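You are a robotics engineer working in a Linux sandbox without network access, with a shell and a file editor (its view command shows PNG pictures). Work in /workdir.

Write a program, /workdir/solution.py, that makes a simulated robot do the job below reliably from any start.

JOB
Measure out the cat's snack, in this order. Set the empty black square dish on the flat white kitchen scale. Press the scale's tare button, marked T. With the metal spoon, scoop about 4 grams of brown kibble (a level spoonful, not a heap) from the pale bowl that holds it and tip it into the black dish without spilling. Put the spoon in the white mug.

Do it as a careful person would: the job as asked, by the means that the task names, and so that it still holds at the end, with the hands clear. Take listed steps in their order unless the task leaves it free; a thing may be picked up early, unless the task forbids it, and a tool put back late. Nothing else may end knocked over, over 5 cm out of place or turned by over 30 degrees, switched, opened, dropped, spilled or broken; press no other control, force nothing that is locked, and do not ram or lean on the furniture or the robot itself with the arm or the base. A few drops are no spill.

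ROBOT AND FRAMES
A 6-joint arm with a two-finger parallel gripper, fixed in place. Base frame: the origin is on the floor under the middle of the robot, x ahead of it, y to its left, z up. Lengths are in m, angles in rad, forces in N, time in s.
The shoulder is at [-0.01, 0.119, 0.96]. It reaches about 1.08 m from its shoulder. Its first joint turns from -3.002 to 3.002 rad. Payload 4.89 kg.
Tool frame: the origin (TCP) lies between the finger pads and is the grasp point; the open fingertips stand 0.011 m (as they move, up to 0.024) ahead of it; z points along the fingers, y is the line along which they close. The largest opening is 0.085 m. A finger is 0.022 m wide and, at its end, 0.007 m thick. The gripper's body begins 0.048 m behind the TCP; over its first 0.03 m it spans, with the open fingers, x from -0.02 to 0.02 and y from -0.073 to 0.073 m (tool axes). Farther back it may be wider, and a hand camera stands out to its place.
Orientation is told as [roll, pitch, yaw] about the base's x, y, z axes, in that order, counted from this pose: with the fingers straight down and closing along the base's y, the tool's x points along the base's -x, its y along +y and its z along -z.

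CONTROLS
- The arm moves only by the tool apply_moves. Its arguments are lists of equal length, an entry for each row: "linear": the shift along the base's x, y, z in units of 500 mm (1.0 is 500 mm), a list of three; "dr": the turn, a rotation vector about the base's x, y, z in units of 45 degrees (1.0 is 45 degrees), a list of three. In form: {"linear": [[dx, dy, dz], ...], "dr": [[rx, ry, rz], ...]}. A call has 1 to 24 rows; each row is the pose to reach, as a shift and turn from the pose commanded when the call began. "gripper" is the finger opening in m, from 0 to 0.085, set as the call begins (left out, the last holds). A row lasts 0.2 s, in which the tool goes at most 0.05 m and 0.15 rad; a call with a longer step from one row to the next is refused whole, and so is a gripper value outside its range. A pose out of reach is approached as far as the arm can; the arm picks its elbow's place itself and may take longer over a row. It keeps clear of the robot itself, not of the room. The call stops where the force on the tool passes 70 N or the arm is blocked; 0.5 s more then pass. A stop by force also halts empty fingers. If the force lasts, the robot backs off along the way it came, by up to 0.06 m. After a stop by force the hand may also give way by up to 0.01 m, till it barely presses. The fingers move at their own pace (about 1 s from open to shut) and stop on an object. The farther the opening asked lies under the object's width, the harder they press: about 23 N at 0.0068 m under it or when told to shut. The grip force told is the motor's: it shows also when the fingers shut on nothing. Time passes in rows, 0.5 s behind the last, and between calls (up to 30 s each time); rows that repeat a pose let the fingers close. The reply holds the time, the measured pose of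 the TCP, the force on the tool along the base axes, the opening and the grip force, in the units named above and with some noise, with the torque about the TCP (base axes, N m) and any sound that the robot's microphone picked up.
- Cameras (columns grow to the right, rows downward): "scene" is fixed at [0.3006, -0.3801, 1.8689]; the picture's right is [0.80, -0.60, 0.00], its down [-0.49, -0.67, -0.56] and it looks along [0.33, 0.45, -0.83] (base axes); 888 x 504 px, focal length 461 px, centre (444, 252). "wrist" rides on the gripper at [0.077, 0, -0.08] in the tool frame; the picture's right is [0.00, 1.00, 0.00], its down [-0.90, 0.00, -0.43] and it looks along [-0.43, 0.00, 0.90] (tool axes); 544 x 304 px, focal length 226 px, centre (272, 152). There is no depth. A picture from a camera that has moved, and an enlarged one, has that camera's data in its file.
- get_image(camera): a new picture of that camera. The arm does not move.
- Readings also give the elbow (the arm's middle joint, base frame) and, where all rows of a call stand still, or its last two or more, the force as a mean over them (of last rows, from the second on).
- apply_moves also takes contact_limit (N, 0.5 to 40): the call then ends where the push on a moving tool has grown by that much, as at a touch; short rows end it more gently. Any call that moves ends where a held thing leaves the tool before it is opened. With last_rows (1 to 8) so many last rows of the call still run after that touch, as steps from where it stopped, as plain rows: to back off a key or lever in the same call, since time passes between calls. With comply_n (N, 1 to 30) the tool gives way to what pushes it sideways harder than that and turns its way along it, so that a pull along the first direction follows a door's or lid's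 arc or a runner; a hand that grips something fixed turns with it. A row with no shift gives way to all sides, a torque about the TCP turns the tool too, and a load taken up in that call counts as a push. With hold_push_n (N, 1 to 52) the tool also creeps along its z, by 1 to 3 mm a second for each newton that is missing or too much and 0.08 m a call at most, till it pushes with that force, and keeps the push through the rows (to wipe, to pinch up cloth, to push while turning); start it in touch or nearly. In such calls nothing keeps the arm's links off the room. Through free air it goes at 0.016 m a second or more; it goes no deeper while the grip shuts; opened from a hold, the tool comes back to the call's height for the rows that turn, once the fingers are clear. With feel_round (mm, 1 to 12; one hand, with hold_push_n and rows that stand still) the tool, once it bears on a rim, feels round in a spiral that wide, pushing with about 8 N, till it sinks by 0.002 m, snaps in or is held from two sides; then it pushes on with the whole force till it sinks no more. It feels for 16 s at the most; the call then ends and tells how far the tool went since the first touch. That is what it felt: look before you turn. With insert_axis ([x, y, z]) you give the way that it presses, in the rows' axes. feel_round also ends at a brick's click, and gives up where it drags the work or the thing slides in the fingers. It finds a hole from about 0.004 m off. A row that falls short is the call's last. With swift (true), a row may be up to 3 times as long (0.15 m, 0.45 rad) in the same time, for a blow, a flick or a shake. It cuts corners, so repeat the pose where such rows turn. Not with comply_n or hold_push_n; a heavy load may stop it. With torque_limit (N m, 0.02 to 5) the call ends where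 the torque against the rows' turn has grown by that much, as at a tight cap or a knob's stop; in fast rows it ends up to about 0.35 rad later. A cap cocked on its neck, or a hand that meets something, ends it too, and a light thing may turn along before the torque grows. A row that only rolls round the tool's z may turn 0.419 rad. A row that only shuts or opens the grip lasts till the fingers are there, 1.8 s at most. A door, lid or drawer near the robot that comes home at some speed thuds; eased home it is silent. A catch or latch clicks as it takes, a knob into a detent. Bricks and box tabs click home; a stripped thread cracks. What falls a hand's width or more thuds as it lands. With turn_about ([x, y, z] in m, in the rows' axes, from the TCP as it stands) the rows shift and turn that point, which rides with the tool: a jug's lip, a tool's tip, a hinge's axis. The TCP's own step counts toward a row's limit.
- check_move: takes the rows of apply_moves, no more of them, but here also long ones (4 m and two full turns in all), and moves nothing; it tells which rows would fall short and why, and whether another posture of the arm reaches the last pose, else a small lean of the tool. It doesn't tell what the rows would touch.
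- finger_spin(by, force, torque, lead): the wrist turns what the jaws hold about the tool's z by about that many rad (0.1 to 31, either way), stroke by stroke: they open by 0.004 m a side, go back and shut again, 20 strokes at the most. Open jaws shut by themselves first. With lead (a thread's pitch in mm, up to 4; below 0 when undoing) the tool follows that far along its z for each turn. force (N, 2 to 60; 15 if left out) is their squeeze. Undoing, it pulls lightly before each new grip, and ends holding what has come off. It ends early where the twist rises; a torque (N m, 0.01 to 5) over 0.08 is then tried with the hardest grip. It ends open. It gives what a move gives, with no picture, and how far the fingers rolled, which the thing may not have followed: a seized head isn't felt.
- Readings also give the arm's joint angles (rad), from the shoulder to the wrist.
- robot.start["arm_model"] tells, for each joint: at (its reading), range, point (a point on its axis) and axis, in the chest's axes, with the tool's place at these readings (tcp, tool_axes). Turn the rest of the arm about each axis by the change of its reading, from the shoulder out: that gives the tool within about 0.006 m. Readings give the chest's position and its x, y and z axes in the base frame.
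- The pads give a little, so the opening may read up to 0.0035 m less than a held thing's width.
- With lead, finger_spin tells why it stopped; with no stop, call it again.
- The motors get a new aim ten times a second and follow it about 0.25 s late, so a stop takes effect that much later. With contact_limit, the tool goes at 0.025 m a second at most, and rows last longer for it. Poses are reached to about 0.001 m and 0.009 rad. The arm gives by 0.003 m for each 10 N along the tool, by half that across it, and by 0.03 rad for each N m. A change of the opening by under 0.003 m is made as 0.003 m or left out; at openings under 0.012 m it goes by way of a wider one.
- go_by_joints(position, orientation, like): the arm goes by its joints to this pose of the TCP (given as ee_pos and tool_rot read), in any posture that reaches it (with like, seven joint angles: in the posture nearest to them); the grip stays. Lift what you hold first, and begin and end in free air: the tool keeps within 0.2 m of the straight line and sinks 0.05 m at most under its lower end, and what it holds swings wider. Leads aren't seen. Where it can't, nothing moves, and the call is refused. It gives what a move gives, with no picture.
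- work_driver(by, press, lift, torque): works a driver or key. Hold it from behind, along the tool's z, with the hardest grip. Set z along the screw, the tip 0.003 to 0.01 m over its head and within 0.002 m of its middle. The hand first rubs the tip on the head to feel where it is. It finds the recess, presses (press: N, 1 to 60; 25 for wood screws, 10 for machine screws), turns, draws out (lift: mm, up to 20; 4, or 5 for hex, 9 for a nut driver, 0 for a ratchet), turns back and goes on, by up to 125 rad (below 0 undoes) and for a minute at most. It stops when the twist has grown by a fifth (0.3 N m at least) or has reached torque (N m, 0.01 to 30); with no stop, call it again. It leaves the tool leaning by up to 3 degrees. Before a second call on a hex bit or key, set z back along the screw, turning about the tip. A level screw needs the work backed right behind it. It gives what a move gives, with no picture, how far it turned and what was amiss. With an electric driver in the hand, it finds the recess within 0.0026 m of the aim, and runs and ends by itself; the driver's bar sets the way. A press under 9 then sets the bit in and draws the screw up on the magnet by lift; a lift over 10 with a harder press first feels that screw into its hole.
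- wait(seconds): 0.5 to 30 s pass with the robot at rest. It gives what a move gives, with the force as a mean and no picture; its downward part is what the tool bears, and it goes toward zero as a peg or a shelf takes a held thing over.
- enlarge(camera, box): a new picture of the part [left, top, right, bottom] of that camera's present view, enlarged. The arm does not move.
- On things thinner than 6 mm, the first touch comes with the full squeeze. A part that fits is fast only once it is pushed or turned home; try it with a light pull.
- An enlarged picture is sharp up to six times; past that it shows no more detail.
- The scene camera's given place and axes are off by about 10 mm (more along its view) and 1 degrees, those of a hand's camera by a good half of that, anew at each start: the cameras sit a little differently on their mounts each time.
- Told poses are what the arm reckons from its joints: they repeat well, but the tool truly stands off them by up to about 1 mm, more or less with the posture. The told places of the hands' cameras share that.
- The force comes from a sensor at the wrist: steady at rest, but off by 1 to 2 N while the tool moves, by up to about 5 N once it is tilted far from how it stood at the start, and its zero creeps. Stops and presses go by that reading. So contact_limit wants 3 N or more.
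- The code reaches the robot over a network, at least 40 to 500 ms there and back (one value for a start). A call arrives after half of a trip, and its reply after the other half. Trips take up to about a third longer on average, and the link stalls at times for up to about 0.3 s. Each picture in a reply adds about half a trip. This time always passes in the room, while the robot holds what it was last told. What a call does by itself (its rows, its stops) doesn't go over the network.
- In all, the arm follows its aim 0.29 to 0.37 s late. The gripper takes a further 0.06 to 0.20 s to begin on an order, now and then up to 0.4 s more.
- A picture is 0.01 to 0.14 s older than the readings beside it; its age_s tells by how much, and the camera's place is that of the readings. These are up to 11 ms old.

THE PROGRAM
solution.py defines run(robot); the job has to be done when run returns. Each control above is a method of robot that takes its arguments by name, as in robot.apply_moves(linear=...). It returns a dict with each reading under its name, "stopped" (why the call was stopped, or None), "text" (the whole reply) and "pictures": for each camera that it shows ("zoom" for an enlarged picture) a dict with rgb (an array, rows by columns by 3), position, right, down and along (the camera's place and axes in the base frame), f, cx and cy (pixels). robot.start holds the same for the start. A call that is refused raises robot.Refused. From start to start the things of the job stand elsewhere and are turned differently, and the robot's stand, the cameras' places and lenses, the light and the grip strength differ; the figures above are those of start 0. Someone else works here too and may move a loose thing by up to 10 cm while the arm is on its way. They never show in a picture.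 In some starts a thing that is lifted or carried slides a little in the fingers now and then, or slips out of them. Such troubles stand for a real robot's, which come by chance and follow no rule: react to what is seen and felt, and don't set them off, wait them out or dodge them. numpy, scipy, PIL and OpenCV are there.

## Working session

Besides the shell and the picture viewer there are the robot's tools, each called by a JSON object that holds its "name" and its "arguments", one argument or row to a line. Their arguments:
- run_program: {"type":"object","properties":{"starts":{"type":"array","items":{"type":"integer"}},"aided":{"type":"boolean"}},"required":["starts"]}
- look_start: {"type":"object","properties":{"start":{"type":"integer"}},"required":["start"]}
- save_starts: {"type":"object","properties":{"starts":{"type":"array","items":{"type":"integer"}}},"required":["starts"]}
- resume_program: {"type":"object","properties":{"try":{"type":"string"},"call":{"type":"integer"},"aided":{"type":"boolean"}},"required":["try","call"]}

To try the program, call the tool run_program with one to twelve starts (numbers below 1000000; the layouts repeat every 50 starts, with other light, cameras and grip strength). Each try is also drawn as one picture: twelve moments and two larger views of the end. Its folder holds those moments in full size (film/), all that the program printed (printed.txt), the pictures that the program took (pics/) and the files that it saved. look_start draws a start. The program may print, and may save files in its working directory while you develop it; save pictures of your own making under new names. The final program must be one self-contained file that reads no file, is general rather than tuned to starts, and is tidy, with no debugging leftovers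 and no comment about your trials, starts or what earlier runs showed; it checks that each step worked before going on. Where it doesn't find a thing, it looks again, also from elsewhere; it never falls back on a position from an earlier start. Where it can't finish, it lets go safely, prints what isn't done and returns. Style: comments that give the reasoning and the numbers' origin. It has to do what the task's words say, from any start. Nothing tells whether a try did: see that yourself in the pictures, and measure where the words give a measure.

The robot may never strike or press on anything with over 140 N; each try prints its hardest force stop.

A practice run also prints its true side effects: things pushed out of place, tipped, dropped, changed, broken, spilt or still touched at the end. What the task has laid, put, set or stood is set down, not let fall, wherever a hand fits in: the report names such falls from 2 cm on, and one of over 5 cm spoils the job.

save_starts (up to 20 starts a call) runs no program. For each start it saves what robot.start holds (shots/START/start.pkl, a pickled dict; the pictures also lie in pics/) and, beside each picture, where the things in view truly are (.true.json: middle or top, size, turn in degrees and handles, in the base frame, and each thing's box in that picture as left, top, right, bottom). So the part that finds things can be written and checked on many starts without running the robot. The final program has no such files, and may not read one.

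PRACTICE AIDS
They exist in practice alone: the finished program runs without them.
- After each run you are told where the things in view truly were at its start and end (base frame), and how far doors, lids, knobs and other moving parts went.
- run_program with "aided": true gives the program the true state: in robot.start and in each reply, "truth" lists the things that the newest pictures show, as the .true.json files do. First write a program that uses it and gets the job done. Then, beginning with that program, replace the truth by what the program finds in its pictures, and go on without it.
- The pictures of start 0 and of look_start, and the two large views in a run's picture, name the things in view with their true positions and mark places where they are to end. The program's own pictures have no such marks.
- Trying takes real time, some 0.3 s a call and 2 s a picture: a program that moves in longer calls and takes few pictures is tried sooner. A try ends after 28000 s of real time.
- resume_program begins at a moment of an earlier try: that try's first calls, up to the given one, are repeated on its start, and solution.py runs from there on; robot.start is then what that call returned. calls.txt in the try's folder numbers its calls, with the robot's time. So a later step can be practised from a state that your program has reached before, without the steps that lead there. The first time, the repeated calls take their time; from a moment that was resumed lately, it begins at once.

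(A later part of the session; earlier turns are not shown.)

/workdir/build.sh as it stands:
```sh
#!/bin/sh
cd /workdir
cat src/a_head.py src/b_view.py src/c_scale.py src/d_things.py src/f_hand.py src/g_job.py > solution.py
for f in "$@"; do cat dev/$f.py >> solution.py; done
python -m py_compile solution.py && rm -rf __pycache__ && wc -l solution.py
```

View /workdir/view/a.png

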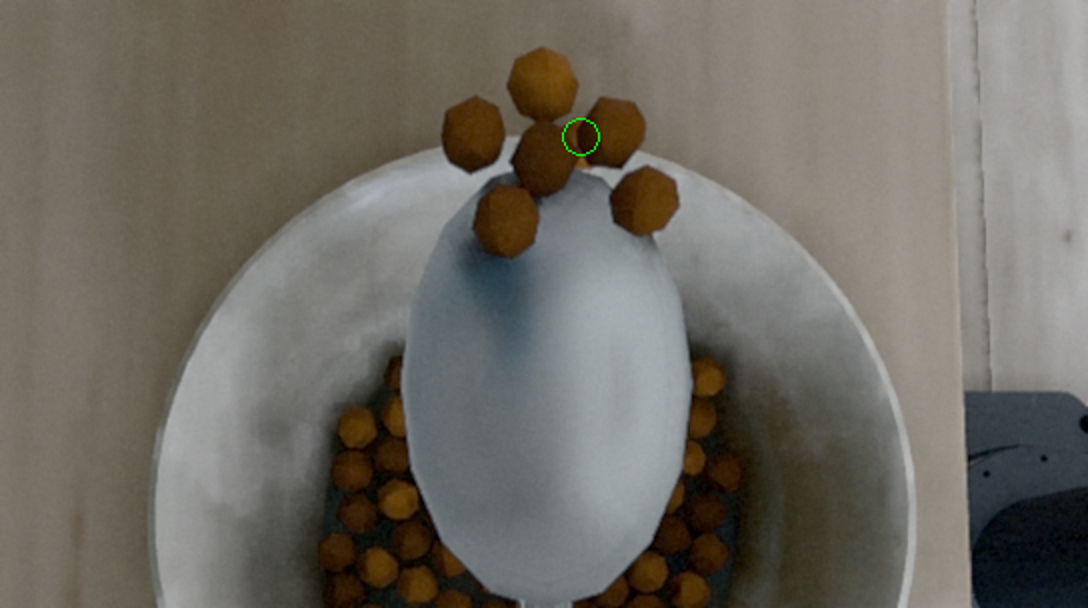

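```bash
cd /workdir && cat src/b_view.py src/c_scale.py
```

```text
# ---------------------------------------------------------------------------------------
# Pictures

def told_axes(picture):
    return np.column_stack([picture["right"], picture["down"], picture["along"]])


def told_from(picture, heading):
    """The picture with its camera's pose told in a frame that is turned by this heading."""
    return {**picture, **{key: np.asarray(picture[key]) @ turned(heading)
                          for key in ("position", "right", "down", "along")}}


class View:
    """A picture with its camera's geometry.

    `mount` corrects the told camera pose: a shift and a rotation vector in the camera's
    own axes.
    """

    def __init__(self, picture, mount):
        told = told_axes(picture)
        self.picture = picture
        self.origin = np.asarray(picture["position"]) + told @ mount[:3]
        self.axes = told @ Rotation.from_rotvec(mount[3:]).as_matrix()
        self.f = picture["f"]
        self.centre = np.array([picture["cx"], picture["cy"]]) - 0.5
        self.rgb = np.asarray(picture["rgb"], np.float32)
        self.clear = np.ones(self.rgb.shape[:2], np.uint8)

    def hide(self, points):
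        """Count what lies behind the hull of these points as out of sight."""
        hull = cv2.convexHull(np.round(self.pixels(points)).astype(np.int32))
        cv2.fillConvexPoly(self.clear, hull, 0)

    def pixels(self, points):
        local = (np.asarray(points) - self.origin) @ self.axes
        return self.centre + self.f * local[..., :2] / np.maximum(local[..., 2:], 0.005)

    def rays(self, pixels):
        slopes = (np.asarray(pixels) - self.centre) / self.f
        return np.concatenate([slopes, np.ones_like(slopes[..., :1])], -1) @ self.axes.T

    def on_plane(self, pixels, z):
        """Where the rays through these pixels meet the level plane at height z."""
        rays = self.rays(pixels)
        return self.origin + rays * ((z - self.origin[2]) / rays[..., 2])[..., None]

    def colours(self, points):
        """The colours at a 2-D array of points, and which of the points are in sight."""
        uv = self.pixels(points).astype(np.float32)
        rgb = cv2.remap(self.rgb, uv, None, cv2.INTER_LINEAR, borderMode=cv2.BORDER_REPLICATE)
        return rgb, cv2.remap(self.clear, uv, None, cv2.INTER_NEAREST) > 0

    def pixel_size(self, point):
        return float(np.linalg.norm(point - self.origin)) / self.f

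    def in_frame(self, origin, axes):
        """The same picture, for points that are given in another frame."""
        other = copy.copy(self)
        other.origin, other.axes = (self.origin - origin) @ axes, axes.T @ self.axes
        return other


def level_grid(centre, half, step):
    """Points of a level square about the centre: rows run along x, columns along y."""
    n = int(round(half / step))
    offsets = np.arange(-n, n + 1) * step
    return np.stack(np.broadcast_arrays(centre[0] + offsets[:, None],
                                        centre[1] + offsets[None, :], centre[2]), -1)


def grey(rgb):
    return rgb.mean(-1)


# Colour features are logarithms, so that exposure and colour cast only add a constant,
# which drops out of every comparison between a thing and what surrounds it. The added
# 10 grey levels keep the grain of dark parts small.

def brightness(rgb):
    return np.log(grey(rgb) + 10)


def warmth(rgb):
    """Red over blue: about 0 for steel and china, 0.4 for the wood, over 1 for kibble."""
    return np.log(rgb[..., 0] + 10) - np.log(rgb[..., 2] + 10)


def greenness(rgb):
    """About 0.13 for the scale's display, and near 0 for wood and for white."""
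    logs = np.log(rgb + 10)
    return logs[..., 1] - (logs[..., 0] + logs[..., 2]) / 2


def room_heading(views, near):
    """The heading of the room's axis that lies within 45 degrees of `near`.

    Most long edges (worktop, cupboards, floorboards) are level and run along an axis.
    Each votes, by its length, for the heading that it would have as a level line.
    """
    trials = near + np.arange(-45, 45, 0.1) * DEG
    votes = np.zeros(len(trials))
    for view in views:
        lines = cv2.createLineSegmentDetector().detect(grey(view.rgb).astype(np.uint8))[0]
        for ends in [] if lines is None else lines.reshape(-1, 2, 2):
            length = np.linalg.norm(ends[1] - ends[0])
            if length > 25:                      # pixels; from there on, good to 1.5 degrees
                along = np.cross(np.cross(*view.rays(ends)), UP)
                off = wrapped(trials - np.arctan2(along[1], along[0]), np.pi / 2)
                votes += length * np.exp(-0.5 * (off / (1.5 * DEG)) ** 2)
    if not votes.any():
        raise Trouble("the run of the worktop could not be made out")
    return trials[votes.argmax()]


# A found thing: the middle of its foot, its heading, the share of its visible outline
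# that the picture bears out, and its pitch if it does not lie level.
Found = namedtuple("Found", "at heading score pitch", defaults=[0.0])


class Outline:
    """A thing's outline seen from above, to be fitted to the edges in a picture.

    `rings` are (inset, height) pairs: the outline, drawn in by so much, at that height;
    the first is the rim. `feature` is a colour feature that rises by at least `step`
    along the normals. For a shiny thing, a step in brightness either way counts too.
    """

    def __init__(self, points, normals, rings, feature, step, shiny=False):
        flat = np.zeros(len(points))
        self.normals = np.column_stack([normals, flat])
        self.rings = np.array([np.column_stack([points - inset * normals, flat + height])
                               for inset, height in rings])
        self.feature, self.step, self.shiny = feature, step, shiny

    def search(self, view, centre, half, headings=(0.0,), count=6):
        """Fits at the likeliest places within `half` of the centre, the best first.

        The rim is slid over a level picture of the feature's slopes. The slopes are
        capped, so that many faint edges that agree outvote a single strong one.
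        """
        cell, rim = 0.002, self.rings[0]
        margin = int(np.linalg.norm(rim[:, :2], axis=1).max() / cell) + 2
        grid = level_grid(centre + rim[:, 2].mean() * UP, half + margin * cell, cell)
        rgb, seen = view.colours(grid)
        slopes = np.array([3 * ndimage.gaussian_filter(self.feature(rgb), 1.2, order=order)
                           for order in ((1, 0), (0, 1))]) * seen
        slopes /= np.maximum(np.hypot(*slopes), self.step)
        votes = []
        for heading in headings:
            kernels = np.zeros((2 * margin + 1, 2 * margin + 1, 2), np.float32)
            cells = np.round((rim @ turned(heading).T)[:, :2] / cell).astype(int) + margin
            np.add.at(kernels, tuple(cells.T), (self.normals @ turned(heading).T)[:, :2])
            votes.append(sum(cv2.filter2D(slopes[i], -1, kernels[..., i]) for i in (0, 1)))
        votes = np.array(votes)[:, margin:-margin, margin:-margin]
        best = votes.max(0)
        peaks = np.argwhere(best == ndimage.maximum_filter(best, 9))
        fits = [self.fit(view, np.append(grid[row + margin, column + margin, :2], centre[2]),
                         headings[votes[:, row, column].argmax()])
                for row, column in peaks[np.argsort(-best[tuple(peaks.T)])[:count]]]
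        return sorted(fits, key=lambda found: -found.score)

    def silhouette(self, view, at, heading):
        """Points and normals of the outline, each on the ring that shows outermost."""
        normals = self.normals @ turned(heading).T
        rings = at + self.rings @ turned(heading).T
        outermost = outward_slope(view, rings, normals).argmax(0)
        return rings[outermost, np.arange(len(normals))], normals

    def edges(self, view, at, heading, reach):
        """For each point of the silhouette: the offset of the sharpest rise within reach,
        whether that rise is high enough, and whether the point is in sight."""
        points, normals = self.silhouette(view, at, heading)
        blur = max(view.pixel_size(at), reach / 8)
        offsets = np.arange(-reach - 3 * blur, reach + 3 * blur, blur / 4)
        rgb, seen = view.colours(points[:, None] + normals[:, None] * offsets[:, None])
        # Scaled so that a sharp step gives its own height.
        rise, brighter = (10 * ndimage.gaussian_filter1d(feature(rgb), 4, order=1, mode="nearest")
                          for feature in (self.feature, brightness))
        rise += 0.5 * self.shiny * np.abs(brighter)
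        rise[:, np.abs(offsets) > reach] = -np.inf
        # A logarithm rises fastest on an edge's dark side, so the plain colours place it.
        change = ndimage.gaussian_filter1d(rgb, 4, axis=1, order=1, mode="nearest")
        near = np.abs(offsets - offsets[rise.argmax(1), None]) <= 1.5 * blur
        steepest = (np.linalg.norm(change, axis=-1) * near).argmax(1)
        return (points, normals, offsets[steepest], rise.max(1) > self.step,
                seen[:, np.abs(offsets) < min(reach, 0.003)].all(1))

    def fit(self, view, at, heading, reaches=(0.006, 0.004, 0.003), lifted=False):
        """Pull the outline onto the picture's edges, looking less far each round.

        For a `lifted` thing the height is fitted, by its size, in place of the heading.
        """
        at = np.array(at, float)
        for reach in reaches:
            points, normals, offsets, sharp, seen = self.edges(view, at, heading, reach)
            use = sharp & seen
            if use.sum() < 0.3 * len(use):
                return Found(at, heading, 0.0)
            third = (outward_slope(view, points, normals) if lifted
                     else np.cross(points - at, normals)[:, 2])
            design = np.column_stack([normals[:, :2], third])[use]
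            change = robust_solution(design, offsets[use], reach / 5)
            at += change * (1, 1, lifted)
            heading += 0.0 if lifted else change[2]
        return Found(at, heading, self.score(view, at, heading))

    def fit_in_space(self, views, at, heading, pitch):
        """Fit the height and the pitch as well, which takes views from several places."""
        origin = np.zeros(3)
        for reach in (0.014, 0.01, 0.007, 0.005, 0.003, 0.003):
            axes, rows = spoon_axes(heading, pitch), []
            for view in views:
                own = view.in_frame(at, axes)
                points, normals, offsets, sharp, seen = self.edges(own, origin, 0.0, reach)
                slope = outward_slope(own, points, normals)
                rows.append(np.column_stack([normals[:, :2], slope, np.cross(points, normals)[:, 2],
                                             -slope * points[:, 0], offsets])[sharp & seen])
            rows = np.vstack(rows)
            change = robust_solution(rows[:, :5], rows[:, 5], reach / 5, prior=1e-4)
            at, heading, pitch = at + axes @ change[:3], heading + change[3], pitch + change[4]
        axes = spoon_axes(heading, pitch)
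        score = np.mean([self.score(view.in_frame(at, axes), origin, 0.0) for view in views])
        return Found(at, heading, score, pitch)

    def score(self, view, at, heading):
        _, _, offsets, sharp, seen = self.edges(view, at, heading, 0.004)
        near = np.abs(offsets) < 0.001 + view.pixel_size(at)
        return (sharp & seen & near).sum() / max(seen.sum(), 0.6 * len(seen))

    def contrast(self, view, found, inset, drop=0.0):
        """Brightness and warmth inside the rim, less those 8 mm outside the silhouette."""
        points, normals = self.silhouette(view, found.at, found.heading)
        inside = found.at + self.rings[0] @ turned(found.heading).T - inset * normals - drop * UP
        rgb, seen = view.colours(np.array([inside, points + 0.008 * normals]))
        inner, outer = rgb[:, seen.all(0) | ~seen.all(0).any()]
        return brightness(inner) - brightness(outer), warmth(inner) - warmth(outer)


def outward_slope(view, points, normals):
    """How far the rays to these points run along the normals for each metre of descent."""
    rays = points - view.origin
    return (rays * normals).sum(-1) / -rays[..., 2]


def robust_solution(design, values, scale, prior=1e-6):
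    """Least squares in which values off by much more than `scale` hardly count."""
    solution = np.zeros(design.shape[1])
    for width in (8, 4, 2, 1, 1, 1):
        weights = 1 / (1 + ((design @ solution - values) / (width * scale)) ** 2) ** 2
        weighted = design.T * weights
        solution = np.linalg.solve(weighted @ design + prior * np.eye(len(solution)),
                                   weighted @ values)
    return solution


def rounded_box(half_x, half_y, radius, spacing):
    """Points and outward normals round a box with rounded corners (or round a circle)."""
    points, normals = [], []
    for quarter in range(4):
        out, along = level(quarter * np.pi / 2)[:2], level((quarter + 1) * np.pi / 2)[:2]
        depth, half = (half_x, half_y) if quarter % 2 == 0 else (half_y, half_x)
        count = int(2 * (half - radius) / spacing)
        for share in (np.arange(count) + 0.5) / max(count, 1):
            points.append(out * depth + along * (half - radius) * (2 * share - 1))
            normals.append(out)
        count = int(radius * np.pi / 2 / spacing)
        for share in (np.arange(count) + 0.5) / max(count, 1):
            normal = level((quarter + share) * np.pi / 2)[:2]
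            points.append(out * (depth - radius) + along * (half - radius) + normal * radius)
            normals.append(normal)
    return np.array(points), np.array(normals)


# ---------------------------------------------------------------------------------------
# The scale. Its frame: origin in the middle of the display, x toward the pan, y to the left.

SCALE_HEIGHT = 0.018
DISPLAY_HALF = np.array([0.012, 0.030])
BUTTON_AT, BUTTON_HEIGHT = np.array([0.0, -0.055, 0.0]), 0.003
PAN_AT = np.array([0.104, 0.0, 0.0])
BODY_AT, BODY_HALF = np.array([0.086, 0.0, 0.0]), np.array([0.11, 0.085])
DISPLAY = Outline(*rounded_box(*DISPLAY_HALF, 0.0, 0.002), [(0.0, 0.0)], brightness, 0.06)


def find_scale(view, centre, half):
    """The display near this point: a green box with the black button in line with it."""
    step = 0.001
    grid = level_grid(centre, half, step)
    rgb, seen = view.colours(grid)
    green = cv2.GaussianBlur(greenness(rgb), (0, 0), 1.5)
    green -= ndimage.uniform_filter(green, 90)
    mask = cv2.morphologyEx(((green > 0.04) & seen).astype(np.uint8), cv2.MORPH_CLOSE,
                            np.ones((9, 9), np.uint8))
    best = None
    for contour in cv2.findContours(mask, cv2.RETR_EXTERNAL, cv2.CHAIN_APPROX_NONE)[0]:
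        # Swapped, the contour's points are (row, column), which is (x, y).
        middle, sides, angle = cv2.minAreaRect(np.ascontiguousarray(contour[..., ::-1]))
        if not (0.016 < min(sides) * step < 0.034 and 0.046 < max(sides) * step < 0.075):
            continue
        at = grid[0, 0] + np.array([*middle, 0.0]) * step
        across = angle * DEG + (np.pi / 2 if sides[0] > sides[1] else 0.0)
        for heading in (across, across + np.pi):
            if button_shows(view, at, heading):
                found = DISPLAY.fit(view, at, wrapped(heading), (0.004, 0.003, 0.002))
                if best is None or found.score > best.score:
                    best = found
    return best if best is not None and best.score > 0.4 else None


def button_shows(view, at, heading):
    """Whether a dark spot on a white top lies where this scale's button would be.

    The top is about the brightest thing in sight, and the display 0.8 as bright.
    """
    rgb, seen = view.colours(level_grid(at + turned(heading) @ BUTTON_AT, 0.014, 0.001))
    top = np.percentile(grey(rgb), 75)
    dark = grey(rgb) < 0.5 * top
    display = grey(view.colours(level_grid(at, 0.012, 0.001))[0])
    return (seen.mean() > 0.6 and 0.06 < dark.mean() < 0.4 and dark[7:-7, 7:-7].mean() > 0.25
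            and top > 0.5 * np.percentile(grey(view.rgb), 90)
            and 0.55 * top < np.percentile(display, 75) < top)


def solve_mount(sightings):
    """The camera's true seat and the display's pose, from (view, found) pairs.

    The display's edges, carried back from every picture, must fall on one box. Turning
    the hand shows the camera's sideways error, tilting it the error along the tool.
    Returns the mount, the scale and the worst picture's median misfit.
    """
    marks = []
    for view, found in sightings:
        points, normals, offsets, sharp, seen = DISPLAY.edges(view, found.at, found.heading, 0.0018)
        use = sharp & seen
        marks.append((view.picture, view.pixels(points + normals * offsets[:, None])[use], use))

    def misfits(x):
        result = []
        for picture, pixels, use in marks:
            local = (View(picture, x[:6]).on_plane(pixels, x[8]) - x[6:9]) @ turned(x[9])
            normals = DISPLAY.normals[use]
            result.append((local * normals).sum(1) - np.abs(normals[:, :2]) @ x[10:])
        return result

    first = sightings[0][1]
    # The weak pull of the mount toward zero only matters if too few views are left.
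    x = least_squares(lambda x: np.concatenate(misfits(x) + [0.05 * x[:6]]),
                      np.r_[np.zeros(6), first.at, first.heading, DISPLAY_HALF],
                      x_scale=0.001, loss="soft_l1", f_scale=0.0004).x
    worst = max(np.median(np.abs(misfit)) for misfit in misfits(x))
    return x[:6], Found(x[6:9], x[9], first.score), worst


# The display's bold digits, each stretched to fill 7 by 9 cells.
DIGITS = np.array([[[cell == "#" for cell in glyph] for glyph in row.split()] for row in """
..###.. ...##.. .#####. ..####. ...###. .###### ..####. ####### .#####. .#####.
.##.##. #####.. ###.### .##.### ...###. .##.... .##.### ....### ###.### ###.##.
##...## ...##.. .....## .....## ..####. .##.... ##..... ....##. ##...## ##...##
##...## ...##.. ....### ....##. .##.##. .#####. ######. ...##.. .##.##. ##...##
##...## ...##.. ...###. ..####. .#..##. .##.### ####### ...##.. .#####. #######
##...## ...##.. ..###.. ....### ##..##. .....## ##...## ..##... ##...## .######
##...## ...##.. .##.... ##...## ####### .#...## ##...## ..##... ##...## .....##
.##.##. ..###.. ###.... ###.### ....##. ###.### .##.### ..##... ###.### ###.##.
..###.. ####### ####### .#####. ....##. .####.. .#####. .###... .#####. .####..
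""".strip().splitlines()], np.float32).transpose(1, 0, 2)


def read_grams(view, scale):
    """The whole grams on the display, or None if it cannot be read."""
    down, right = np.arange(-0.0112, 0.0113, 0.0002), np.arange(-0.028, 0.0281, 0.0002)
    face = np.stack(np.broadcast_arrays(-down[:, None], -right[None, :], 0.0), -1)
    rgb, seen = view.colours(scale.at + face @ turned(scale.heading).T)
    shade = cv2.GaussianBlur(grey(rgb), (0, 0), 1)
    ink = shade < np.percentile(shade, [3, 60]).mean()
    labels, _ = ndimage.label(ink)
    boxes = sorted((box for box in ndimage.find_objects(labels) if ink[box].sum() > 100),
                   key=lambda box: box[1].start)
    if not seen.all() or len(boxes) < 2:
        return None
    text = ""
    for box in boxes[:-1]:                       # the last sign is the unit, "g"
        height, width = ink[box].shape
        if height < 30:
            text += "-"
            continue
        # A digit is 0.7 as wide as it is high; blur can join two of them.
        for part in np.array_split(ink[box], max(round(width / height / 0.75), 1), axis=1):
            glyph = cv2.resize(part.astype(np.float32), (7, 9), interpolation=cv2.INTER_AREA)
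            likeness = [np.corrcoef(glyph.ravel(), digit.ravel())[0, 1] for digit in DIGITS]
            if not max(likeness) > 0.6:
                return None
            text += str(np.argmax(likeness))
    return int(text) if text.removeprefix("-").isdigit() else None
```

```bash
cd /workdir && cat src/d_things.py
```

```text
# ---------------------------------------------------------------------------------------
# The loose things

DISH_HALF, DISH_HEIGHT = 0.050, 0.044
DISH_REACH = 0.064              # from its middle to a corner
BOWL_RADIUS, BOWL_HEIGHT = 0.0653, 0.043
MUG_RADIUS, MUG_WALL, MUG_HEIGHT, MUG_FLOOR = 0.039, 0.0035, 0.096, 0.013

# The spoon's frame: origin under its tip as it lies, x from the handle to the tip.
SPOON_LENGTH, HANDLE_THICKNESS = 0.179, 0.003
CUP_HALF, CUP_HEIGHT = np.array([0.0275, 0.0175]), 0.008

PIECE_RADIUS = 0.0038
OVERHANG = 0.016                # how far a load can stand out past the cup's rim
PIECE_GRAMS = 0.47              # by the scale, so 8 or 9 pieces make 4 g


def cup_rim():
    """Points and normals of the cup's elliptic rim, but for the stretch at the handle."""
    angles = np.linspace(-155 * DEG, 155 * DEG, 44)
    circle = np.column_stack([np.cos(angles), np.sin(angles)])
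    normals = circle / CUP_HALF
    return (circle - (1, 0)) * CUP_HALF, normals / np.linalg.norm(normals, axis=1)[:, None]


def spoon_outline():
    """About its middle: the cup's rim, the handle (7 mm wide, growing to 14) and its end."""
    points, normals = (list(part) for part in cup_rim())
    heights = [CUP_HEIGHT] * len(points)
    for share in np.linspace(0.05, 0.95, 28):
        x = -2 * CUP_HALF[0] - share * (SPOON_LENGTH - 2 * CUP_HALF[0])
        for side in (1, -1):
            points.append((x, side * 0.0035 * (1 + share)))
            normals.append((0.0, side))
    for y in (-0.003, 0.0, 0.003):
        points.append((-SPOON_LENGTH, y))
        normals.append((-1.0, 0.0))
    heights += [HANDLE_THICKNESS] * (len(points) - len(heights))
    return Outline(np.array(points) + (SPOON_LENGTH / 2, 0.0), np.array(normals),
                   [(0.0, np.array(heights))], warmth, 0.07)


def mug_outline():
    """The mug's rim is a bright ring: its inner edge, and its outer edge facing in."""
    points, normals = rounded_box(MUG_RADIUS, MUG_RADIUS, MUG_RADIUS, 0.004)
    return Outline(np.vstack([points - MUG_WALL * normals, points]), np.vstack([normals, -normals]),
                   [(0.0, MUG_HEIGHT)], brightness, 0.08)


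# Colour tests, each set about half way between the thing's own contrast and none.

def is_black(outline, view, found):
    return np.median(outline.contrast(view, found, 0.012)[0]) < -0.7


def holds_kibble(outline, view, found):
    floor = [outline.contrast(view, found, inset, drop=0.032)[1] for inset in (0.03, 0.04, 0.05)]
    return np.percentile(np.concatenate(floor), 85) > 0.35


def is_steel(outline, view, found):
    brighter, warmer = outline.contrast(view, found, 0.003)
    return np.median(warmer) < -0.12 and abs(np.median(brighter)) < 0.7


def is_white(outline, view, found):
    rim = view.colours((found.at + outline.rings[0])[None])[0]
    return np.median(brightness(rim)) > np.median(brightness(view.rgb))


# `least_score` is low where part of the outline never shows: the dish's foot in its own
# shadow, the mug's rim in front of its own white wall.
Thing = namedtuple("Thing", "name outline headings least_score colour_test")

DISH = Thing("dish", Outline(*rounded_box(DISH_HALF, DISH_HALF, 0.018, 0.004),
                             [(0.0, DISH_HEIGHT), (0.002, 0.004)], brightness, 0.2),
             tuple(np.arange(0, 90, 6) * DEG), 0.55, is_black)
BOWL = Thing("bowl", Outline(*rounded_box(BOWL_RADIUS, BOWL_RADIUS, BOWL_RADIUS, 0.004),
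                             [(0.0, BOWL_HEIGHT), (0.0053, 0.026), (0.009, 0.0155), (0.013, 0.01)],
                             lambda rgb: warmth(rgb) - brightness(rgb) / 8, 0.08, shiny=True),
             (0.0,), 0.55, holds_kibble)
SPOON = Thing("spoon", spoon_outline(), tuple(np.arange(0, 360, 4) * DEG), 0.7, is_steel)
MUG = Thing("mug", mug_outline(), (0.0,), 0.48, is_white)
CUP = Outline(*cup_rim(), [(0.0, CUP_HEIGHT)], warmth, 0.07, shiny=True)


def spot(thing, view, centre, half):
    """The thing, if the picture shows it within `half` of the centre and near enough."""
    for found in thing.outline.search(view, centre, half, thing.headings):
        rim = found.at + thing.outline.rings[0, 0, 2] * UP
        # Past 2.3 mm to a pixel, any streak passes for an edge.
        if (found.score >= thing.least_score and view.pixel_size(rim) < 0.0023
                and thing.colour_test(thing.outline, view, found)):
            return found
    return None


def bowl_in_place(view, at):
    """The bowl, if it still stands there.

    A spoon held over it hides the kibble and up to half of the rim. That is too little
    for a search, but enough to check a known place.
    """
    found = BOWL.outline.fit(view, at, 0.0)
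    return found if found.score > 0.45 and flat_distance(found.at, at) < 0.006 else None


def spot_propped_spoon(views, centre):
    """The spoon, if it lies near this point of the worktop with the bowl holding it up.

    It can lie level across the rim, with its cup in the bowl, or with its cup on the rim
    and its end on the worktop; the fit starts from each of these heights and pitches.
    """
    fits = [SPOON.outline.fit_in_space(views, found.at, found.heading, pitch * DEG)
            for height, pitch in ((BOWL_HEIGHT, 0), (BOWL_HEIGHT, 24), (BOWL_HEIGHT / 2, -18))
            for found in SPOON.outline.search(views[0], centre + height * UP, 0.11,
                                              SPOON.headings, count=3)]
    best = max(fits, key=lambda fit: fit.score)
    return best if best.score > 0.6 and best.at[2] > centre[2] + 0.01 else None


def count_pieces(view):
    """The pieces of kibble on the held spoon, from a picture given in the spoon's frame.

    What is brown is covered with discs of a piece's size, those along its free edge
    first, so that pieces which lie on top of others count too.
    """
    radius = 10                 # of a piece, in the grid's cells
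    grid = level_grid(np.array([-0.015, 0.0, 0.012]), 0.038, PIECE_RADIUS / radius)
    rgb, seen = view.colours(grid)
    in_cup, in_reach = (np.linalg.norm((grid[..., :2] + (CUP_HALF[0], 0)) / (CUP_HALF + margin),
                                       axis=-1) < 1 for margin in (-0.001, OVERHANG))
    seen |= in_cup
    warm = warmth(cv2.GaussianBlur(rgb, (0, 0), 0.8))
    # Wood in shadow is up to 0.6 warmer than the steel, the darkest pieces 1.0.
    load = seen & in_reach & (warm > np.percentile(warm[in_cup], 30) + 0.78)

    def share(mask, inner, outer):
        distance = np.hypot(*np.mgrid[-13:14, -13:14]) / radius
        ring = ((distance >= inner) & (distance <= outer)).astype(np.float32)
        return cv2.filter2D(mask.astype(np.float32), -1, ring / ring.sum())

    bare = seen & ~load
    outside, free_edge = share(bare, 0.0, 0.9), share(bare, 1.05, 1.25)
    fits = (outside < 0.12) & (share(load, 0.0, 1.0) > 0.5)
    rows, columns = np.indices(load.shape)
    count = 0
    while True:
        # Slivers under 1 mm wide are the brown shade between pieces. One that lies under
        # another still shows a crescent of a seventh of its disc.
        load = ndimage.binary_opening(load, np.ones((3, 3)))
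        gain = share(load, 0.0, 1.0)
        merit = np.where(fits & (gain > 0.14), gain + free_edge - 3 * outside, -np.inf)
        row, column = np.unravel_index(merit.argmax(), merit.shape)
        if merit[row, column] == -np.inf:
            return count
        apart = np.hypot(rows - row, columns - column) / radius
        load &= apart > 1.1
        fits &= apart > 0.7
        count += 1


def handle_shows(view, mug):
    """Whether a handle crosses the mouth of the mug that stands there.

    The white wall shades smoothly, with a curvature of the brightness under 0.03 per
    square millimetre; along the edges of a handle it is over 0.1.
    """
    grid = level_grid(MUG_HEIGHT * UP, MUG_RADIUS, 0.001)
    curvature = ndimage.gaussian_laplace(brightness(view.colours(mug + grid)[0]), 1.5)
    inside = np.linalg.norm(grid[..., :2], axis=-1) < MUG_RADIUS - 0.009
    return np.percentile(np.abs(curvature[inside]), 97) > 0.055
```

```bash
cd /workdir && ./build.sh && rm -rf dev/src_042 && cp -r src dev/src_042 && grep -n "pickle\|open(\"\|truth\|trace" solution.py; tail -5 solution.py
```

```text
1536 solution.py
    missing = [step for step in STEPS if step not in job.done]
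    if missing:
        print(f"Not done: {'; '.join(missing)}. The scale last showed {job.grams} g.")
    else:
        print(f"Done: the scale shows {job.grams} g, and the spoon is in the mug.")
```

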